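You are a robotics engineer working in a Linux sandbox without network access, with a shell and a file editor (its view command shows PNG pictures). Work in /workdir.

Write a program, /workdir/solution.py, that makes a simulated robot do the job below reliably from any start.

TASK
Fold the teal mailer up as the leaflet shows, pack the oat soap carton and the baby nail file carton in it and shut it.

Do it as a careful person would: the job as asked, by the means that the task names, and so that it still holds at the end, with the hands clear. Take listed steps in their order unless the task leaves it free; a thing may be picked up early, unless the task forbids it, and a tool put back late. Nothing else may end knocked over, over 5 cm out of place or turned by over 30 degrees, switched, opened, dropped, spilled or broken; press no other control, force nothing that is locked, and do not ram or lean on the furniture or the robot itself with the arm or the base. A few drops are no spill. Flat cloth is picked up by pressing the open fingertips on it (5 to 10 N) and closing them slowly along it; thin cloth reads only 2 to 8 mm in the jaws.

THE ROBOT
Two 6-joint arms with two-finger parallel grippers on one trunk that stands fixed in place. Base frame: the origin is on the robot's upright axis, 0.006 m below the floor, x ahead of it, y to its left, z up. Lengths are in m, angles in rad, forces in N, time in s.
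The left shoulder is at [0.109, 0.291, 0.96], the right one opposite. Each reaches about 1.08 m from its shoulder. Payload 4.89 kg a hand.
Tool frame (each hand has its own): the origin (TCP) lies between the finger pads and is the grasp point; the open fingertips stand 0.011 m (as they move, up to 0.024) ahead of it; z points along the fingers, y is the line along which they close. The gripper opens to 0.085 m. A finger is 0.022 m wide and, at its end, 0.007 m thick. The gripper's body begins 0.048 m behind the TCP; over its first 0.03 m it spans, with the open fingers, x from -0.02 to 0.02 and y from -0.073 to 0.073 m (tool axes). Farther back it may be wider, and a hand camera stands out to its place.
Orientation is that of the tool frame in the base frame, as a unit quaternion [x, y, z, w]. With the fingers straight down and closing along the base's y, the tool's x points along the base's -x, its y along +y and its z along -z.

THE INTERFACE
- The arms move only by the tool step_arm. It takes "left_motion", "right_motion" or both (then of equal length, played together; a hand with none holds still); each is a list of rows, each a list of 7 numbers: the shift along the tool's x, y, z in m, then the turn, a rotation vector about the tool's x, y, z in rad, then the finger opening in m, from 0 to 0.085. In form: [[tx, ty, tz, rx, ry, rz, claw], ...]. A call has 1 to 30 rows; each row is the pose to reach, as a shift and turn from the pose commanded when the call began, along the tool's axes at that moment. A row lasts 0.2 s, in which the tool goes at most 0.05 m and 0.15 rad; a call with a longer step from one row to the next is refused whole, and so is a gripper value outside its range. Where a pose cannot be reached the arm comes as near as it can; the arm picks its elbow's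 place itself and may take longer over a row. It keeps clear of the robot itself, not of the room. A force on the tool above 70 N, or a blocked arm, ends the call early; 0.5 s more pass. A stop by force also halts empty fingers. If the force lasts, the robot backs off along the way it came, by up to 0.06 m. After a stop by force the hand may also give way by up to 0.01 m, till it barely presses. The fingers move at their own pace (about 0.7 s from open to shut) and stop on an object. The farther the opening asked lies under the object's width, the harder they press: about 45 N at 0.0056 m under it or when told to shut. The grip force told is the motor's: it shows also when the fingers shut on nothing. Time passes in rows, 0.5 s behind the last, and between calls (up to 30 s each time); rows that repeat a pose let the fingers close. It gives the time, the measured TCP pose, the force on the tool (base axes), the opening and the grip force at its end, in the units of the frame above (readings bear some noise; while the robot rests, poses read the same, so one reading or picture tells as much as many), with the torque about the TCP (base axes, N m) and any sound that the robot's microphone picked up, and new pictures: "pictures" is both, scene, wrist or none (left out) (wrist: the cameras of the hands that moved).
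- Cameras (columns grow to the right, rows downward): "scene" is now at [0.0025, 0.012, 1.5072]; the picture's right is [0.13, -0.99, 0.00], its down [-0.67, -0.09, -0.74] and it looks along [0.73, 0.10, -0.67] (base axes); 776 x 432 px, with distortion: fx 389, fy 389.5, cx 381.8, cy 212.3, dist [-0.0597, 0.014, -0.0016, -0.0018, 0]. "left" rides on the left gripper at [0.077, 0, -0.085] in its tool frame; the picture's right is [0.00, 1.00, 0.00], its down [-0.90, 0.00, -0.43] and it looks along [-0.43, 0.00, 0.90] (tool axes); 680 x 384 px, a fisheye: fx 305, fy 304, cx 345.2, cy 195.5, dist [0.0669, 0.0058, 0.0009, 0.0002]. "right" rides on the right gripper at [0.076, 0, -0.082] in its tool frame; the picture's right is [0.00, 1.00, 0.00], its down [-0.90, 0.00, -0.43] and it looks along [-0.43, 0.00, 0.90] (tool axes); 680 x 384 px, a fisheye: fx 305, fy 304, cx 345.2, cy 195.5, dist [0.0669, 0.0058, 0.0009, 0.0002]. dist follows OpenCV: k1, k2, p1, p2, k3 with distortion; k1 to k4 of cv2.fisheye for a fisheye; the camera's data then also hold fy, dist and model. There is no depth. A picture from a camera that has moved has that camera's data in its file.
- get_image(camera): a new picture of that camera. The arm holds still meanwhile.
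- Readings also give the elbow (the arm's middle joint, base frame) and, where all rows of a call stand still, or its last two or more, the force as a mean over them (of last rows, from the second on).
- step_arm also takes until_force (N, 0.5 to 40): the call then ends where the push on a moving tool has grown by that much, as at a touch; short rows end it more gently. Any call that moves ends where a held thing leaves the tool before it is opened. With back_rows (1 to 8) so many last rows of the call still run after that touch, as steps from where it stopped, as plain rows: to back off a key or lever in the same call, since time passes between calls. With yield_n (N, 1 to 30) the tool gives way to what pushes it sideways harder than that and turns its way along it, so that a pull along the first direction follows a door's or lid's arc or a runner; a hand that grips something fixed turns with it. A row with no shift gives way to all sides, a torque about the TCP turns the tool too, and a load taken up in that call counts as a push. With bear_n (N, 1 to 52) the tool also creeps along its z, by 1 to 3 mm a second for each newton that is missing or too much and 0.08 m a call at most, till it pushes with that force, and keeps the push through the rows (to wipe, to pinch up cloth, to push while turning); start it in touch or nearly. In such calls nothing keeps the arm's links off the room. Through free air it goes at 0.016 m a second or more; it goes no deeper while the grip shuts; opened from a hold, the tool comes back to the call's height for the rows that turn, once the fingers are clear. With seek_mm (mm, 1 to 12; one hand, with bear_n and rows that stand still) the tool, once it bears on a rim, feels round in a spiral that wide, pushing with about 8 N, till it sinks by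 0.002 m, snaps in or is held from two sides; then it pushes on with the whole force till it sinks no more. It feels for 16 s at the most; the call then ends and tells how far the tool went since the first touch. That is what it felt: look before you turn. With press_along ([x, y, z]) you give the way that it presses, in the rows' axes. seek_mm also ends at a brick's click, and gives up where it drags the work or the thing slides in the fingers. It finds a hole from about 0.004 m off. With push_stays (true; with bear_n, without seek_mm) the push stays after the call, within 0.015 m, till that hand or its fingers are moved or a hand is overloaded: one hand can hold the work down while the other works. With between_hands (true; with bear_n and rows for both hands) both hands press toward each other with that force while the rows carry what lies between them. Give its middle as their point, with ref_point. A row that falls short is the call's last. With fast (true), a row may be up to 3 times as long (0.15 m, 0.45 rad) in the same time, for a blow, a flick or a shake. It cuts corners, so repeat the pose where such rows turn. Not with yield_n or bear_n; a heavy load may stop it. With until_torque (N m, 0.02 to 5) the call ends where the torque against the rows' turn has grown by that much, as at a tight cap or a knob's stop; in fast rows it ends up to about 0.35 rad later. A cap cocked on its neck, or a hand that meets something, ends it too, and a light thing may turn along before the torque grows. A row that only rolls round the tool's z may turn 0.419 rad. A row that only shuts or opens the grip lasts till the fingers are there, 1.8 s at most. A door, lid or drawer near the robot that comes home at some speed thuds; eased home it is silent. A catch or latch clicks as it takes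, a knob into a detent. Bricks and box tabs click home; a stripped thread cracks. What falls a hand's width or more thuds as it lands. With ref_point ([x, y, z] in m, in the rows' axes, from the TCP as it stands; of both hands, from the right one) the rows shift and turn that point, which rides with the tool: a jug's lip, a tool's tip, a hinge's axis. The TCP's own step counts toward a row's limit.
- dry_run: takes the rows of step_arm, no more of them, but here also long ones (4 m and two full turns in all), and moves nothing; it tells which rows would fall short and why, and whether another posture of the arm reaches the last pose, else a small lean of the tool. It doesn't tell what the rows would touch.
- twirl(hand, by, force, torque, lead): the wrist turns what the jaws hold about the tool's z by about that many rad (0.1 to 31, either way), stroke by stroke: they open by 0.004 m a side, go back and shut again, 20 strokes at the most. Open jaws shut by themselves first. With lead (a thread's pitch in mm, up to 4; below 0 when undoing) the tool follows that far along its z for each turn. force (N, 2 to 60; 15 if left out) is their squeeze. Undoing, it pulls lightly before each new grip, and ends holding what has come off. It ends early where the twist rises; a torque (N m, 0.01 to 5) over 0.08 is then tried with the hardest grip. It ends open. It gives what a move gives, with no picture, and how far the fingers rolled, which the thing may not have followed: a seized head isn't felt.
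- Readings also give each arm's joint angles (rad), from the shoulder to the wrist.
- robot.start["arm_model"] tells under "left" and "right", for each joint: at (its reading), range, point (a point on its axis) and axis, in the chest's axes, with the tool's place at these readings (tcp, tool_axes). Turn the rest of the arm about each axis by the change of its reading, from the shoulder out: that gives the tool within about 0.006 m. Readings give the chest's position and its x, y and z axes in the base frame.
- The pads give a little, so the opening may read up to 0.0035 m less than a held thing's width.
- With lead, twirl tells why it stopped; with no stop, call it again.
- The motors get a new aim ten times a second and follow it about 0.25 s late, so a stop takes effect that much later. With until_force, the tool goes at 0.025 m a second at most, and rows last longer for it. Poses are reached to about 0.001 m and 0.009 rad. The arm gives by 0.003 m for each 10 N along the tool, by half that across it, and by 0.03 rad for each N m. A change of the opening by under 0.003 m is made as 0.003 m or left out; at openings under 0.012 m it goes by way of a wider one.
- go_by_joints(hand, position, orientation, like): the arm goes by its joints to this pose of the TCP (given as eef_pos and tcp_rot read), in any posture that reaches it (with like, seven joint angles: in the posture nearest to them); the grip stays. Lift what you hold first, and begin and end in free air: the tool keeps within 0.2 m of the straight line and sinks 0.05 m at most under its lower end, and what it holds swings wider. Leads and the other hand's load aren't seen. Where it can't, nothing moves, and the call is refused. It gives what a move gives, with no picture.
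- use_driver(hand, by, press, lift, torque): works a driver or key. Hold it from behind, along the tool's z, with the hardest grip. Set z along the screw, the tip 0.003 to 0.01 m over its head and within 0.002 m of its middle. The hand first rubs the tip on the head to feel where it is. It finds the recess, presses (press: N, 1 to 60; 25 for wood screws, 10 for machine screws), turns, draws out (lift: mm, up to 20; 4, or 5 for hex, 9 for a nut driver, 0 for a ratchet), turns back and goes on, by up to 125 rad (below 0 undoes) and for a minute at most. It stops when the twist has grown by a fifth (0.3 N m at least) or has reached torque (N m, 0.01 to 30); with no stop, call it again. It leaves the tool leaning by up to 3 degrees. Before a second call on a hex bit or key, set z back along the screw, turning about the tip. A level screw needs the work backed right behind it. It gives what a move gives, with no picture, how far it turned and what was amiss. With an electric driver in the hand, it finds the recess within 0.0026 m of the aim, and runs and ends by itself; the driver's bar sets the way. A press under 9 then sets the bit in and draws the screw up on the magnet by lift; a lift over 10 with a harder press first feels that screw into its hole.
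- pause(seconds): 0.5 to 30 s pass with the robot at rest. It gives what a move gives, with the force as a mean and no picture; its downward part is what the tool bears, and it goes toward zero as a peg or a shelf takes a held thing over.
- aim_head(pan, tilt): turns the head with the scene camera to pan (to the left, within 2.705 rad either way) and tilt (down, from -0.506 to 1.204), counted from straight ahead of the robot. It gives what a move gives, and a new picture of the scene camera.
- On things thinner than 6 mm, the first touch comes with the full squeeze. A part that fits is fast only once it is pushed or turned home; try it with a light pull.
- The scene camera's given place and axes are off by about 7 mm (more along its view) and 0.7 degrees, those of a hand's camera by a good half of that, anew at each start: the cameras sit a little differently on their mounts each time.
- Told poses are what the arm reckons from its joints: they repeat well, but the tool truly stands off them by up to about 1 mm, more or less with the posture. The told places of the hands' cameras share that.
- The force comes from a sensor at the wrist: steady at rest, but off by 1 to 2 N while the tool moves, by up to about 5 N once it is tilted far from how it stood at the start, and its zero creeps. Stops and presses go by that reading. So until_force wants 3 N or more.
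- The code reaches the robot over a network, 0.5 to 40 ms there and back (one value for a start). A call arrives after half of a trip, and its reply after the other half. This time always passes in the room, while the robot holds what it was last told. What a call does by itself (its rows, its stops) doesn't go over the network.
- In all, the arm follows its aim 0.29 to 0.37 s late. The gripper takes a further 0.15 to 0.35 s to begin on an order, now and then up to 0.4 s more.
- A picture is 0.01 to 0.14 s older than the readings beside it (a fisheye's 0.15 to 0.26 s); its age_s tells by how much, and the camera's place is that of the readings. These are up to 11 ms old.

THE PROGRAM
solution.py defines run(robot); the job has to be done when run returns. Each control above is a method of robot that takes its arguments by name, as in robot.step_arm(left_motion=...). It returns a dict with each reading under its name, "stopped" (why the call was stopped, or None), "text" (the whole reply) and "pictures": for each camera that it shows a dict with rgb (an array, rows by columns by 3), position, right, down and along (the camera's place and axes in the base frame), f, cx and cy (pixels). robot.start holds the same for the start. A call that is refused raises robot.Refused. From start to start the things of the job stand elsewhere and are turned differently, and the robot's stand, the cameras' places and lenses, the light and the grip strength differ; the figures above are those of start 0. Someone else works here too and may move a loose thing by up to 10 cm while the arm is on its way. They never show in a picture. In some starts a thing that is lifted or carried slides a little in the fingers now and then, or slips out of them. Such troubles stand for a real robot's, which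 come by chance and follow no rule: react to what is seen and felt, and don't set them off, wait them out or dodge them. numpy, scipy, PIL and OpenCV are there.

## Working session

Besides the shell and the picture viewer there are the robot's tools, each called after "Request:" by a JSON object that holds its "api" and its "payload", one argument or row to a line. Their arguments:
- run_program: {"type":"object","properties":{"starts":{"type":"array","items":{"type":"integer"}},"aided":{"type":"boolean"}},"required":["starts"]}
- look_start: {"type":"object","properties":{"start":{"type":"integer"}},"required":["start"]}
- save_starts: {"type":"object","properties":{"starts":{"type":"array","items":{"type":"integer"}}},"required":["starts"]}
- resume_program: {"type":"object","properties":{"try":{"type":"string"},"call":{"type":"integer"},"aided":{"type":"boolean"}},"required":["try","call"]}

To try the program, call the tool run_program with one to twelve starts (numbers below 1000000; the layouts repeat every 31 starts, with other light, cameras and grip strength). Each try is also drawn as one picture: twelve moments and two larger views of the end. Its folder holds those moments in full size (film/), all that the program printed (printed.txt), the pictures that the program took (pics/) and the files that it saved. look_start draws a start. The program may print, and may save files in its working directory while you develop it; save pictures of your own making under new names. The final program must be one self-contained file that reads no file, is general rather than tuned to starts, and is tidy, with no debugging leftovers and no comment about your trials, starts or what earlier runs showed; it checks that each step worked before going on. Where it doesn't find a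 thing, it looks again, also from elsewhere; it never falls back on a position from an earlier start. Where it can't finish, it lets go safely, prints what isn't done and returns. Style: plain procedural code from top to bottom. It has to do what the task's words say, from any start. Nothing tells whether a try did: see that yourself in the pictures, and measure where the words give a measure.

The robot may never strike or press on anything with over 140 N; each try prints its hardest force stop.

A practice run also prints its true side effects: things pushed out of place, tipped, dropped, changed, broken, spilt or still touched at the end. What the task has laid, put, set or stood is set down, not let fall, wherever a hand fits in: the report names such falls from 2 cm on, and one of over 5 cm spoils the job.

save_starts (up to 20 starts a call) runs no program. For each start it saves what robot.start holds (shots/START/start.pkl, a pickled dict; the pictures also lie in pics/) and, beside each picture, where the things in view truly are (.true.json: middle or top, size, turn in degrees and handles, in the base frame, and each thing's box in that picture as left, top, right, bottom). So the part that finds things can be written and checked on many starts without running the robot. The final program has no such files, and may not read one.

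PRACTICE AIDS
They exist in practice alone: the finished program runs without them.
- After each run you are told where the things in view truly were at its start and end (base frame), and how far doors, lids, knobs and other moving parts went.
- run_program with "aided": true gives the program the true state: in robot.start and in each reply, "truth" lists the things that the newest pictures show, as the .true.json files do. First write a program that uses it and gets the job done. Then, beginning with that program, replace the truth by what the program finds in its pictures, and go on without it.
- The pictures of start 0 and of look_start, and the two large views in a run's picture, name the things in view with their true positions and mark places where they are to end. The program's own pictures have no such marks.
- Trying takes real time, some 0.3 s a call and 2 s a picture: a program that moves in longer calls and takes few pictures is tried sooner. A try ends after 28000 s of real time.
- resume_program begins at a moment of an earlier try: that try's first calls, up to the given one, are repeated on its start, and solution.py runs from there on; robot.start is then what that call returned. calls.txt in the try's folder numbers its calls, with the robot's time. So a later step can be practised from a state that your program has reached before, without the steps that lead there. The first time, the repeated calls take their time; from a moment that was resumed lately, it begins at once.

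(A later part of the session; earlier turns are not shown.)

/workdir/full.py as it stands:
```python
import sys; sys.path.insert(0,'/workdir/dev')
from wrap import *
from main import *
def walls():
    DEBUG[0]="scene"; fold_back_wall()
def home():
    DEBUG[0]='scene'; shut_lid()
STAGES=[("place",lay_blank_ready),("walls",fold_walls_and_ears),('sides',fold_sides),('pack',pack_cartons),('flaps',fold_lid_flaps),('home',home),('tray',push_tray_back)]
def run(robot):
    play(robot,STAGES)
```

```bash
cd /workdir && cat src/80_lid.py
```

```text
# ---------------------------------------------------------------- shutting the lid

def lid_opening():
    return 180 - known['back'] - known['lid']


def on_lid(opening, point):
    """A point of the lid's own frame (y from its hinge along it, z to its inner side), with the lid so far open."""
    return [0, known['deep'] + 1, known['high'] + 1.5] + turn('x', 180 - opening).apply(point)


def on_wing(s, slant, opening, wing, gap=0, back=0, lower=0):
    """The pads on both faces of a wing; the fingers come slantwise over its outer corner."""
    bent, out = turn('y', -s * wing), np.array([s * sind(slant), cosd(slant), 0])
    point = [s * (known['wide'] - 11.6), 0, 0] + bent.apply([s * 30, 62, 0] + back * out)
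    return pose(on_lid(opening, point) - lower * UP, turn('x', 180 - opening) * bent * pointing(-out, [s, 0, 0]), gap)


def pinch_wing(s, slant=SLANT):
    hand, wing = HAND[s], f'{HAND[s]} wing'

    def astride(gap, back=0):
        return on_wing(s, slant, lid_opening(), max(known[wing], 12), gap, back)

    for _ in range(3):
        travel({hand: [astride(64, 70)]})
        track([hand, 'scene'])
        move(hand, astride(64, 60), *[astride(gap) for gap in (64, 44, 26, 12, 0)], step=20, wait=3)
        if 1 < measured(hand)[2] < 6:
            known[wing] = max(known[wing], 12)
            return
        travel({hand: [astride(64), astride(64), astride(64, 70), rest_pose(hand)]})
        track(CAMERAS, 'lid', wing, guesses=[{wing: angle} for angle in range(1, 92, 15)])
    raise Trouble(f'the {wing} could not be pinched')


def let_wing_go(s):
    """Opens just a little, and outward, and ducks under the tuck flap, so as not to drag that along on the way back."""
    tcp, tool, gap = shifted(HAND[s], [3 * s, 0, 0], 14)
    ducked, back = tcp + tool.apply([[7, 0, 0], [7, 0, -45]])
    aside = back + turn('z', known['yaw']).apply([40 * s, 0, 0])
    travel({HAND[s]: [(point, tool, gap) for point in (tcp, tcp, tcp, tcp, ducked, ducked, back, back, aside)]})


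def swing_lid(opening, wings, slant=SLANT):
    """Swings the lid by the held wings, {side: angle}, and bends them to these angles on the way.

    Two hands keep the mailer lightly pressed on the table, or the cartons would creep to where the tuck flap goes."""
    paths = {HAND[s]: [on_wing(s, slant, *angles, lower=2.5 * (len(wings) - 1)) for angles in np.linspace(
        (lid_opening(), known[f'{HAND[s]} wing']), (opening, wing), 14)] for s, wing in wings.items()}
    if move_hands(paths, step=15, wait=2):
        raise Trouble('the lid could not be swung')
    known.update({f'{HAND[s]} wing': wing for s, wing in wings.items()}, lid=180 - opening - known['back'])


def fold_tuck_flap():
    """Bends the tuck flap just past square, and no farther, for it is its spring that keeps the lid shut."""
    tool, opening = turn('y', -15) * DOWN, lid_opening()

    def against(a, clear=0):
        point = [50, 2 * known['deep'] - 3.1, 0] + turn('x', a).apply([0, 42, -1.5 - clear])
        return pose(on_lid(opening, point), tool, 0, (11 * np.clip(3 * cosd(a + 90 - opening), -1, 1), 7, 0))

    travel({LEFT: [pose([-130, 60, 265], tool), pose([45, 92, 250], tool), against(0, 21)]})
    move(LEFT, *[against(a) for a in np.linspace(0, 100, 12)], wait=18)
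    travel({LEFT: [against(a) for a in np.linspace(100, 40, 5)] + [against(40, 30), pose([-170, 30, 245], tool, 64)]})
    known['tuck'] = 54
    track([LEFT, 'scene'], 'tuck')


def on_right_wall():
    """The spot on top of the right wall, and the tool's orientation, for holding the mailer down clear of its lid."""
    return np.array([known['wide'] + 6, 0, known['high'] + 1]), turn('y', 10) * pointing(-UP, [1, 0, 0])


def fold_lid_flaps():
    """Folds the tuck flap and both wings, and lowers the lid by its wings until they are inside the side walls."""
    track(CAMERAS, 'lid', 'left wing')
    short_by = 35 - spare_reach(LEFT, on_wing(-1, SLANT, lid_opening(), known['left wing'], back=70))
    slant = SLANT + np.clip(short_by / 3.3, 0, 26)
    pinch_wing(-1, slant)
    swing_lid(90, {-1: known['left wing']}, slant)
    pinch_wing(1)
    if known['tuck'] < 35:
        let_wing_go(-1)
        fold_until('tuck', 35, fold_tuck_flap)
        pinch_wing(-1)
    wings = {-1: 94, 1: 94}
    swing_lid(100, wings)
    swing_lid(80, wings)
    # The hands take the mailer along: away till the left wrist has room to leave its wing, and into the right arm's reach.
    known.update(zip('xyz', to_room([0, max(0, 630 - np.hypot(*to_mailer(shoulder(LEFT))[:2])), 0])))
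    known.update(zip('xyz', to_room([1.3 * max(0, 20 - spare_reach(RIGHT, pose(*on_right_wall()))), 0, 0])))
    swing_lid(56, wings)


def on_top(opening, lean, gap, back=0):
    """The left hand with its rear finger on the lid and its other finger out beyond the lid's front edge."""
    tool = turn('x', lean) * turn('y', -20) * pointing(-UP, [-1, 0, 0])
    return pose(on_lid(opening, [0, 2 * known['deep'] - 35.1, -1.5]), tool, gap, (11, gap / 2, back))


def in_fork(opening, tuck, back=0):
    """The lid's front edge in the fork of the left fingers, which hold the tuck flap at this angle."""
    _, y, z = turn('x', 180 - opening).apply([0, 32, 1.5] + turn('x', tuck).apply([0, 36, -1.5]))
    return on_top(opening, np.degrees(np.arctan2(-z, -y)), np.hypot(y, z), back)


def take_lid_in_fork():
    """The finger on the nearly level tuck flap keeps the lid from springing up when its second wing is let go."""
    let_wing_go(-1)
    travel({LEFT: [rest_pose(LEFT)]})
    track([LEFT, 'scene'], 'tuck')
    known['tuck'] = max(72, known['tuck'])
    travel({LEFT: [in_fork(lid_opening(), known['tuck'], back) for back in (65, 30)]})
    move(LEFT, in_fork(lid_opening(), known['tuck']), step=8)
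    let_wing_go(1)


def pin_mailer():
    """The light mailer would slide from under the lid's spring, so the right hand presses on its right wall."""
    ridge, tool = on_right_wall()
    travel({RIGHT: [pose(ridge + [60, 0, 50], tool)]})
    track([RIGHT, 'scene'], 'lid')
    hold_down(RIGHT, ridge, tool, (10,))


def steer_tuck_flap_in():
    """Lowers the lid in the fork and bends the flap in behind the front wall. Tells whether it went freely."""
    for opening, tuck in ((52, 80), (49, 92), (44, 106), (37, 120), (29, 121), (22, 117)):
        move(LEFT, in_fork(min(opening, lid_opening()), tuck), step=5, wait=1)
        if force(LEFT)[2] > 20 or where(RIGHT)[2] < known['high'] - 8:
            return False
    move(LEFT, *[on_top(*stage) for stage in ((22, 30, 44), (21, 20, 50), (19, 10, 56), (15, 0, 60))], step=8)
    return True


def lid_is_shut():
    """Looks from low beside the lid, where a gap or a flap left outside would show."""
    withdraw(LEFT)
    withdraw(RIGHT)
    travel({LEFT: [pose([-200, 20, 50], turn('y', -55) * DOWN, 84)]})
    guesses = [{'lid': 180 - known['back'] - opening, 'tuck': tuck, 'left wing': wings, 'right wing': wings}
               for opening, wings in zip(range(0, 91, 10), [90] * 7 + [75, 55, 55]) for tuck in (90, 65, 40)]
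    views = track(CAMERAS, 'lid', guesses=guesses)
    travel({LEFT: [rest_pose(LEFT)]})
    # Fitted from above, the lid's rim can't be mistaken for the top of a wall.
    known['lid'] -= 5
    refine(views, dict(lid=15, x=10, y=10, yaw=5))
    return lid_opening() < 3.5 and max(score(views, tuck=tuck) for tuck in range(-15, 61, 15)) < 1.05 * score(views)


def shut_lid():
    for attempt in range(4):
        flap_is_in = lid_opening() <= 20
        if flap_is_in:
            travel({LEFT: [on_top(30, 0, 60, back) for back in (40, 0)]})
        elif lid_opening() < 45:
            break
        else:
            if attempt:
                fold_lid_flaps()
            take_lid_in_fork()
        pin_mailer()
        if flap_is_in or steer_tuck_flap_in():
            move(LEFT, *[on_top(opening, -1, 60) for opening in (10, 4, 0, -6 - 3 * attempt)], step=3, wait=15, until_force=25)
        if lid_is_shut():
            return
    raise Trouble('the lid is not shut with its flaps inside')
```

```bash
cd /workdir; cat res.sh sm.sh build.sh sub.py; ls
```

```text
# res.sh RUN CALL stage [stage..] : dev solution that resumes there
r=$1; c=$2; shift; shift
sed "s/play(robot,STAGES)/play(robot,[s for s in STAGES if s[0] in '$*'],('$r',$c))/" full.py > solution.py
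# sm.sh RUN : one-glance summary of aided runs
for d in runs/$1*; do echo "${d#runs/} $(grep -c reach_round $d/log.txt)rr $(grep -c 'of reach' $d/log.txt)oor $(grep -h shut_lid $d/log.txt | grep -o 'lid=[0-9]*' | tr '\n' ' ') $(grep -h '== END' $d/log.txt)"; grep -h "FAILED\|passed its limit\|crack\|thud\|push_tray" $d/log.txt | cut -c1-170 | head -6; done
cd /workdir; cat src/[0-9]*.py > dev/main.py
def sub(f,a,b):
    f='/workdir/src/'+f+'.py' if '.' not in f else f
    s=open(f).read(); assert s.count(a)==1,(f,s.count(a),a); open(f,'w').write(s.replace(a,b))
__pycache__
a.png
a.py
build.sh
dev
exp_creep.py
exp_creep2.py
full.py
geo.py
inject.py
last.sh
lay.py
lg.py
m0.png
m1.png
mont.py
pics
pv.py
res.sh
rl.sh
runs
shots
sm.sh
solution.py
src
start0
sub.py
t1.py
t10.py
t11.py
t12.py
t13.py
t14.py
t15.py
t16.py
t17.py
t18.py
t19.py
t2.py
t20.py
t21.py
t3.py
t4.py
t5.py
t6.py
t7.py
t8.py
t9.py
tab.py
top.py
top2.py
tt.py
vw.py
```

```bash
cd /workdir && cat src/10_model.py src/40_motion.py
```

```text
"""Folds the teal mailer, packs the two cartons in it and shuts it.

Lengths are in mm and angles in degrees. The mailer's frame has its origin on the table under the
middle of the mailer's floor, X to the right, Y toward the lid and Z up. A side is -1 (left) or 1 (right).
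"""
import re
from itertools import product
from types import SimpleNamespace

import cv2
import numpy as np
from scipy import ndimage
from scipy.spatial.transform import Rotation

LEFT, RIGHT = 'left', 'right'
HAND = {-1: LEFT, 1: RIGHT}
SIDE = {LEFT: -1, RIGHT: 1}
CAMERAS = ('scene', LEFT, RIGHT)
UP = np.array([0., 0., 1.])
CARD = 3.0  # The card's thickness.
ROLL_AT = 13.0  # The Y at which the fingers roll a side wall.
SLANT = 38.0  # The angle between the fingers that hold a wing and that wing's hinge.
HINGES = ['front', 'back', 'lid', 'tuck'] + [f'{hand} {part}' for hand in (LEFT, RIGHT) for part in (
    'front ear', 'back ear', 'outer', 'top', 'inner', 'wing')]
SOAP, FILES = 'oat soap carton', 'baby nail file carton'
USUAL_SIZE = {SOAP: dict(wide=50, long=75, high=21), FILES: dict(wide=45.5, long=85, high=18)}

# The link to the robot, its newest readings and the poses that its hands were last sent to.
arm = SimpleNamespace(robot=None, model=None, now={}, aim={}, heard='')
# All that the cameras measure: the mailer's place, size and hinge angles, and how the cameras sit.
known = {}


class Trouble(Exception):
    """A step of the job did not work."""


def sind(a):
    return np.sin(np.radians(a))


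def cosd(a):
    return np.cos(np.radians(a))


def unit(v):
    v = np.asarray(v, float)
    return v / np.linalg.norm(v, axis=-1, keepdims=True)


def turn(axis, angle):
    return Rotation.from_rotvec(np.eye(3)['xyz'.index(axis)] * np.radians(angle))


def to_room(points, state=known):
    return turn('z', state['yaw']).apply(points) + [state['x'], state['y'], state['z']]


def to_mailer(points, state=known):
    return turn('z', -state['yaw']).apply(np.subtract(points, [state['x'], state['y'], state['z']]))


# ---------------------------------------------------------------- the mailer's shape

def pattern(state):
    """The flat blank as {panel: (parent, point on the hinge, hinge axis, convex outline)}.

    'wide' and 'deep' are half the floor's width and depth, 'high' is the height of the walls."""
    w, d, h = state['wide'], state['deep'], state['high']
    lid, tuck, top, inner = d + h, 3 * d + h - 3.1, w + h, w + h + 6.8

    def across_x(half):
        return half + [(-x, y) for x, y in half[::-1]]

    def across_y(half):
        return half + [(x, -y) for x, y in half[::-1]]

    ear = [(w - 3.3 + x, d + y) for x, y in ((0, 3), (48, 3), (52, 7.5), (52, h - 18), (28, h - 4.5), (0, h - 3))]
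    wing = [(w - 11.6 + x, lid + y * d / 56.5) for x, y in (
        (0, 1.5), (20.3, 8.5), (36.3, 21.5), (48.3, 37.5), (54.8, 53.5), (54.8, 83.5), (0, 103))]
    flap = [(w - x, tuck + y) for x, y in ((17.3, 0), (21.3, h - 16.4), (25, h - 10), (31, h - 7.4))]
    panels = {
        'floor': (None, (0, 0), (1, 0), across_x([(w, -d), (w, d)])),
        'front': ('floor', (0, -d), (-1, 0), across_x([(w - 3, -d), (w - 3, .5 - lid)])),
        'back': ('floor', (0, d), (1, 0), across_x([(w - 3, d), (w - 3, lid)])),
        'lid': ('back', (0, lid), (1, 0), across_x([(w - 11, lid), (w - 11, tuck)])),
        'tuck': ('lid', (0, tuck), (1, 0), across_x(flap))}
    for s, hand in HAND.items():
        for part, parent, x, outline in (
                ('front ear', 'front', w - 3.3, [(x, -y) for x, y in ear]),
                ('back ear', 'back', w - 3.3, ear),
                ('outer', 'floor', w, across_y([(w, d + 1), (top, d + 1)])),
                ('top', f'{hand} outer', top, across_y([(top, d - 3), (inner, d - 3)])),
                ('inner', f'{hand} top', inner, across_y([(inner, d - 3.3), (inner + h - 1.6, d - 6)])),
                ('wing', 'lid', w - 11.6, wing)):
            panels[f'{hand} {part}'] = (parent, (s * x, 0), (0, -s), [(s * x, y) for x, y in outline])
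    return panels


def folded(state):
    """The panels as they stand in the room: a list of (axes, origin, anticlockwise outline)."""
    frames = {None: (turn('z', state['yaw']).as_matrix(), to_room(UP * CARD / 2, state))}
    panels = []
    for name, (parent, point, axis, outline) in pattern(state).items():
        axes, origin = frames[parent]
        turned = axes @ cv2.Rodrigues(np.radians(state.get(name, 0)) * np.array([*axis, 0.]))[0]
        frames[name] = turned, origin + (axes - turned) @ [*point, 0]
        outline = np.array(outline, float)
        panels.append((*frames[name], outline if cv2.contourArea(np.float32(outline), True) > 0 else outline[::-1]))
    return panels


def cast(panels, eye, ways):
    """For each ray: the panel whose teal face it meets first (-1 for a cut edge or none), and how far off."""
    face, nearest = np.full(len(ways), -1), np.full(len(ways), np.inf)
    for index, (axes, origin, outline) in enumerate(panels):
        sides = np.roll(outline, -1, 0) - outline
        normals = np.r_[[UP, -UP], np.c_[sides[:, 1], -sides[:, 0], 0 * sides[:, 0]]]
        room = np.r_[CARD / 2, CARD / 2, (normals[2:, :2] * outline).sum(1)] - normals @ axes.T @ (eye - origin)
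        rate = normals @ axes.T @ ways.T + 1e-12
        depth = room[:, None] / rate
        entry = np.where(rate < 0, depth, -np.inf)
        enters, leaves = entry.max(0), np.where(rate > 0, depth, np.inf).min(0)
        hit = (enters > 0) & (enters < leaves) & (enters < nearest)
        nearest[hit] = enters[hit]
        face[hit] = np.where(entry[:, hit].argmax(0) < 2, index, -1)
    return face, nearest


# ---------------------------------------------------------------- moving the hands

def pointing(z, x):
    """The tool's orientation with its fingers along z and its camera toward x."""
    z = unit(z)
    x = unit(x - z * np.dot(x, z))
    return Rotation.from_matrix(np.c_[x, np.cross(z, x), z])


DOWN = pointing(-UP, [0, -1, 0])


def finger_end(gap):
    """How far the finger ends stand ahead of the TCP."""
    return 24 - .935 * (57.2 - np.sqrt(57.2 ** 2 - (gap / 2 - 5.1) ** 2))


def measured(hand):
    return (1000 * np.array(arm.now[f'{hand}_eef_pos']), Rotation.from_quat(arm.now[f'{hand}_tcp_rot']),
            float(np.clip(1000 * arm.now[f'{hand}_finger_gap'], 0, 85)))


def shoulder(hand):
    return 1000 * (np.array(arm.now['chest position']) + arm.model[hand]['point'][0])


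def wrist_points(hand, tcp, tool):
    """Where the three joints of the wrist are for this pose of the tool, from the hand inward."""
    along = tool.apply(UP)
    outer = tcp - 242 * along
    x, y, _ = outer - shoulder(hand)
    heading = np.arctan2(y, x) - SIDE[hand] * np.arcsin(min(1, 127 / np.hypot(x, y)))
    across = np.array([-np.sin(heading), np.cos(heading), 0])
    middle = outer - 100 * unit(np.cross(along, across))
    return outer, middle, middle - SIDE[hand] * 127 * across


def spare_reach(hand, target):
    """How much farther the arm could stretch at this pose."""
    return 817 - np.linalg.norm(wrist_points(hand, *target[:2])[2] - shoulder(hand))


def pose(point, tool, gap=0, at=(0, 0, 0), state=known):
    """The target that puts a spot on the hand (at, from between the finger ends) on a point of the mailer's frame."""
    tool = turn('z', state['yaw']) * tool
    return to_room(point, state) - tool.apply(at + UP * finger_end(gap)), tool, gap


def lean_for_reach(hand, point, tool, axis):
    """The least lean, outward (axis y) or to the front (axis x), with which the hand gets to a point."""
    leans = [turn(axis, angle * (SIDE[hand] if axis == 'y' else 1)) for angle in range(0, 25, 4)]
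    return next((lean for lean in leans if spare_reach(hand, pose(point, lean * tool)) > 10), leans[-1])


def shifted(hand, by, gap=None):
    tcp, tool, old_gap = arm.aim[hand]
    return tcp + turn('z', known['yaw']).apply(by), tool, old_gap if gap is None else gap


def where(hand, at=(0, 0, 0)):
    tcp, tool, gap = measured(hand)
    return to_mailer(tcp + tool.apply(at + UP * finger_end(gap)))


def force(hand):
    return turn('z', -known['yaw']).apply(arm.now.get(f'{hand}_mean force', arm.now[f'{hand}_force']))


def between(a, b, share):
    """A target on the way from a to b; the finger ends go straight."""
    tool = a[1] * Rotation.from_rotvec((a[1].inv() * b[1]).as_rotvec() * share)
    start, end = (target[0] + target[1].apply(24 * UP) for target in (a, b))
    return start + (end - start) * share - tool.apply(24 * UP), tool, b[2]


def rows_through(stops, step):
    """Cuts the way through the stops, each {hand: target}, into rows of at most step."""
    rows, last = [], arm.aim
    for stop in stops:
        count = max(max(np.linalg.norm(target[0] - last[hand][0]) / step, (last[hand][1].inv() * target[1]).magnitude() / .14)
                    for hand, target in stop.items())
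        rows += [{hand: between(last[hand], target, share) for hand, target in stop.items()}
                 for share in np.linspace(0, 1, int(count) + 2)[1:]]
        last = stop
    return rows


def move_hands(paths, step=42, wait=0, carrying=False, **options):
    """Takes the hands through their lists of targets, then rests for wait rows. Gives why it stopped, or None."""
    stops = [{hand: path[min(i, len(path) - 1)] for hand, path in paths.items()}
             for i in range(max(map(len, paths.values())) + wait)]
    left_over = []
    while left_over.count(len(stops)) < 5:
        left_over.append(len(stops))
        stops = rows_through(stops, step)
        motions = {f'{hand}_motion': [] for hand in paths}
        for row in stops[:30]:
            for hand, (tcp, tool, gap) in row.items():
                back = arm.aim[hand][1].inv()
                motions[f'{hand}_motion'].append(
                    np.r_[back.apply(tcp - arm.aim[hand][0]) / 1000, (back * tool).as_rotvec(), gap / 1000].tolist())
        arm.now = arm.robot.step_arm(**motions, **options)
        text, stopped = arm.now['text'], arm.now['stopped']
        arm.heard += ' '.join(re.findall('heard:.*', text))
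        row = re.search(r'stopped in row (\d+)', text) or re.search(r'out of reach[^(]*?(\d+) \(', text)
        done = min(int(row[1]) if row else 30, len(stops))
        for hand, target in stops[done - 1].items():
            strayed = stopped or 'bear_n' in options or f'{hand} hand out of reach' in text
            arm.aim[hand] = (*measured(hand)[:2], target[2]) if strayed else target
        # Card that merely springs off a finger is told as a held thing leaving it.
        if stopped and (carrying or 'left the tool' not in text):
            return text
        stops = stops[max(0, done - 2) if stopped else done:]
        if not stops:
            return None
    return arm.now['text']


def move(hand, *targets, **options):
    stopped = move_hands({hand: targets}, **options)
    if stopped and 'until_force' not in options and not options.get('carrying'):
        raise Trouble(f'the {hand} hand was stopped on its way')
    return stopped


def travel(paths):
    """Moves through free air, lets the hands come to rest and takes up any drift of their aim."""
    for _ in range(2):
        if move_hands(paths, wait=2):
            raise Trouble('a hand was stopped on its way')
        astray = [hand for hand in paths if np.linalg.norm(measured(hand)[0] - paths[hand][-1][0]) > 2.5]
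        for hand in paths:
            arm.aim[hand] = (*between(arm.aim[hand], measured(hand), 1 if hand in astray else .4)[:2], arm.aim[hand][2])
        paths = {hand: paths[hand][-1:] for hand in astray}
        if not paths:
            return


def touch_down(hand, target):
    if not move(hand, target, step=5, until_force=4):
        raise Trouble('the fingers felt nothing under them')


def bear_down(hand, push=46):
    arm.aim[hand] = (*measured(hand)[:2], 0)
    down = arm.aim[hand][1].inv().apply(-UP).tolist()
    move(hand, arm.aim[hand], wait=7, bear_n=push, push_stays=True, press_along=down)
    if force(hand)[2] < push / 2:
        raise Trouble(f'the {hand} hand does not bear on the mailer')


def hold_down(hand, spot, tool, heights=(110, 18)):
    """Presses the mailer on the table and keeps pressing. The fingers are shut, as open ones would fold under the push."""
    travel({hand: [pose(spot + z * UP, tool) for z in heights]})
    touch_down(hand, pose(spot - 8 * UP, tool))
    bear_down(hand)


def rest_pose(hand, aside=200):
    """Beside the mailer, with all of it in the hand camera's view."""
    return pose([SIDE[hand] * aside, -.4 * aside, 180], turn('z', SIDE[hand] * 15) * turn('y', SIDE[hand] * 30) * DOWN, 84)


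def lift_off(hand):
    """A hand that has pressed on something aims deeper than it stands; a short lift puts that right."""
    travel({hand: [shifted(hand, UP * (45 - min(25, where(hand)[2])))]})


def withdraw(*hands):
    """Lifts the hands straight off their work and takes them to their rest poses."""
    for hand in hands:
        if where(hand)[2] < 100:
            lift_off(hand)
    travel({hand: [shifted(hand, UP * max(0, 120 - where(hand)[2])), rest_pose(hand)] for hand in hands})


def take_views(*cameras):
    return [make_view(camera, arm.robot.get_image(camera=camera)['pictures'][camera]) for camera in cameras]


def track(cameras, *hinges, guesses=({},)):
    """Measures anew where the mailer lies and how its hinges stand, starting from the best of the guesses.

    The named hinges may have moved far. Gives the views."""
    views = take_views(*cameras)
    loose = {hinge: 6 for hinge in HINGES if known[hinge] and hinge not in known['locked']}
    for step, halvings, slack in ((4, 2, .1), (16, 4, .16)):
        if step > 4:
            views += take_views(*[camera for camera in CAMERAS if camera not in cameras])
            guesses = [dict(x=known['x'] + x, y=known['y'] + y, yaw=known['yaw'] + yaw)
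                       for x in range(-105, 106, 35) for y in range(-105, 106, 35) for yaw in (-25, 0, 25)]
        known.update(max(guesses, key=lambda guess: score(views, **guess)))
        search(views, dict(dict.fromkeys(hinges, 12), x=step, y=step, yaw=step / 2), halvings)
        refine(views, dict(loose, **dict.fromkeys(hinges, 15), x=10, y=10, yaw=5))
        if covers(views, slack):
            return views
    raise Trouble('the mailer does not look as it should')
```

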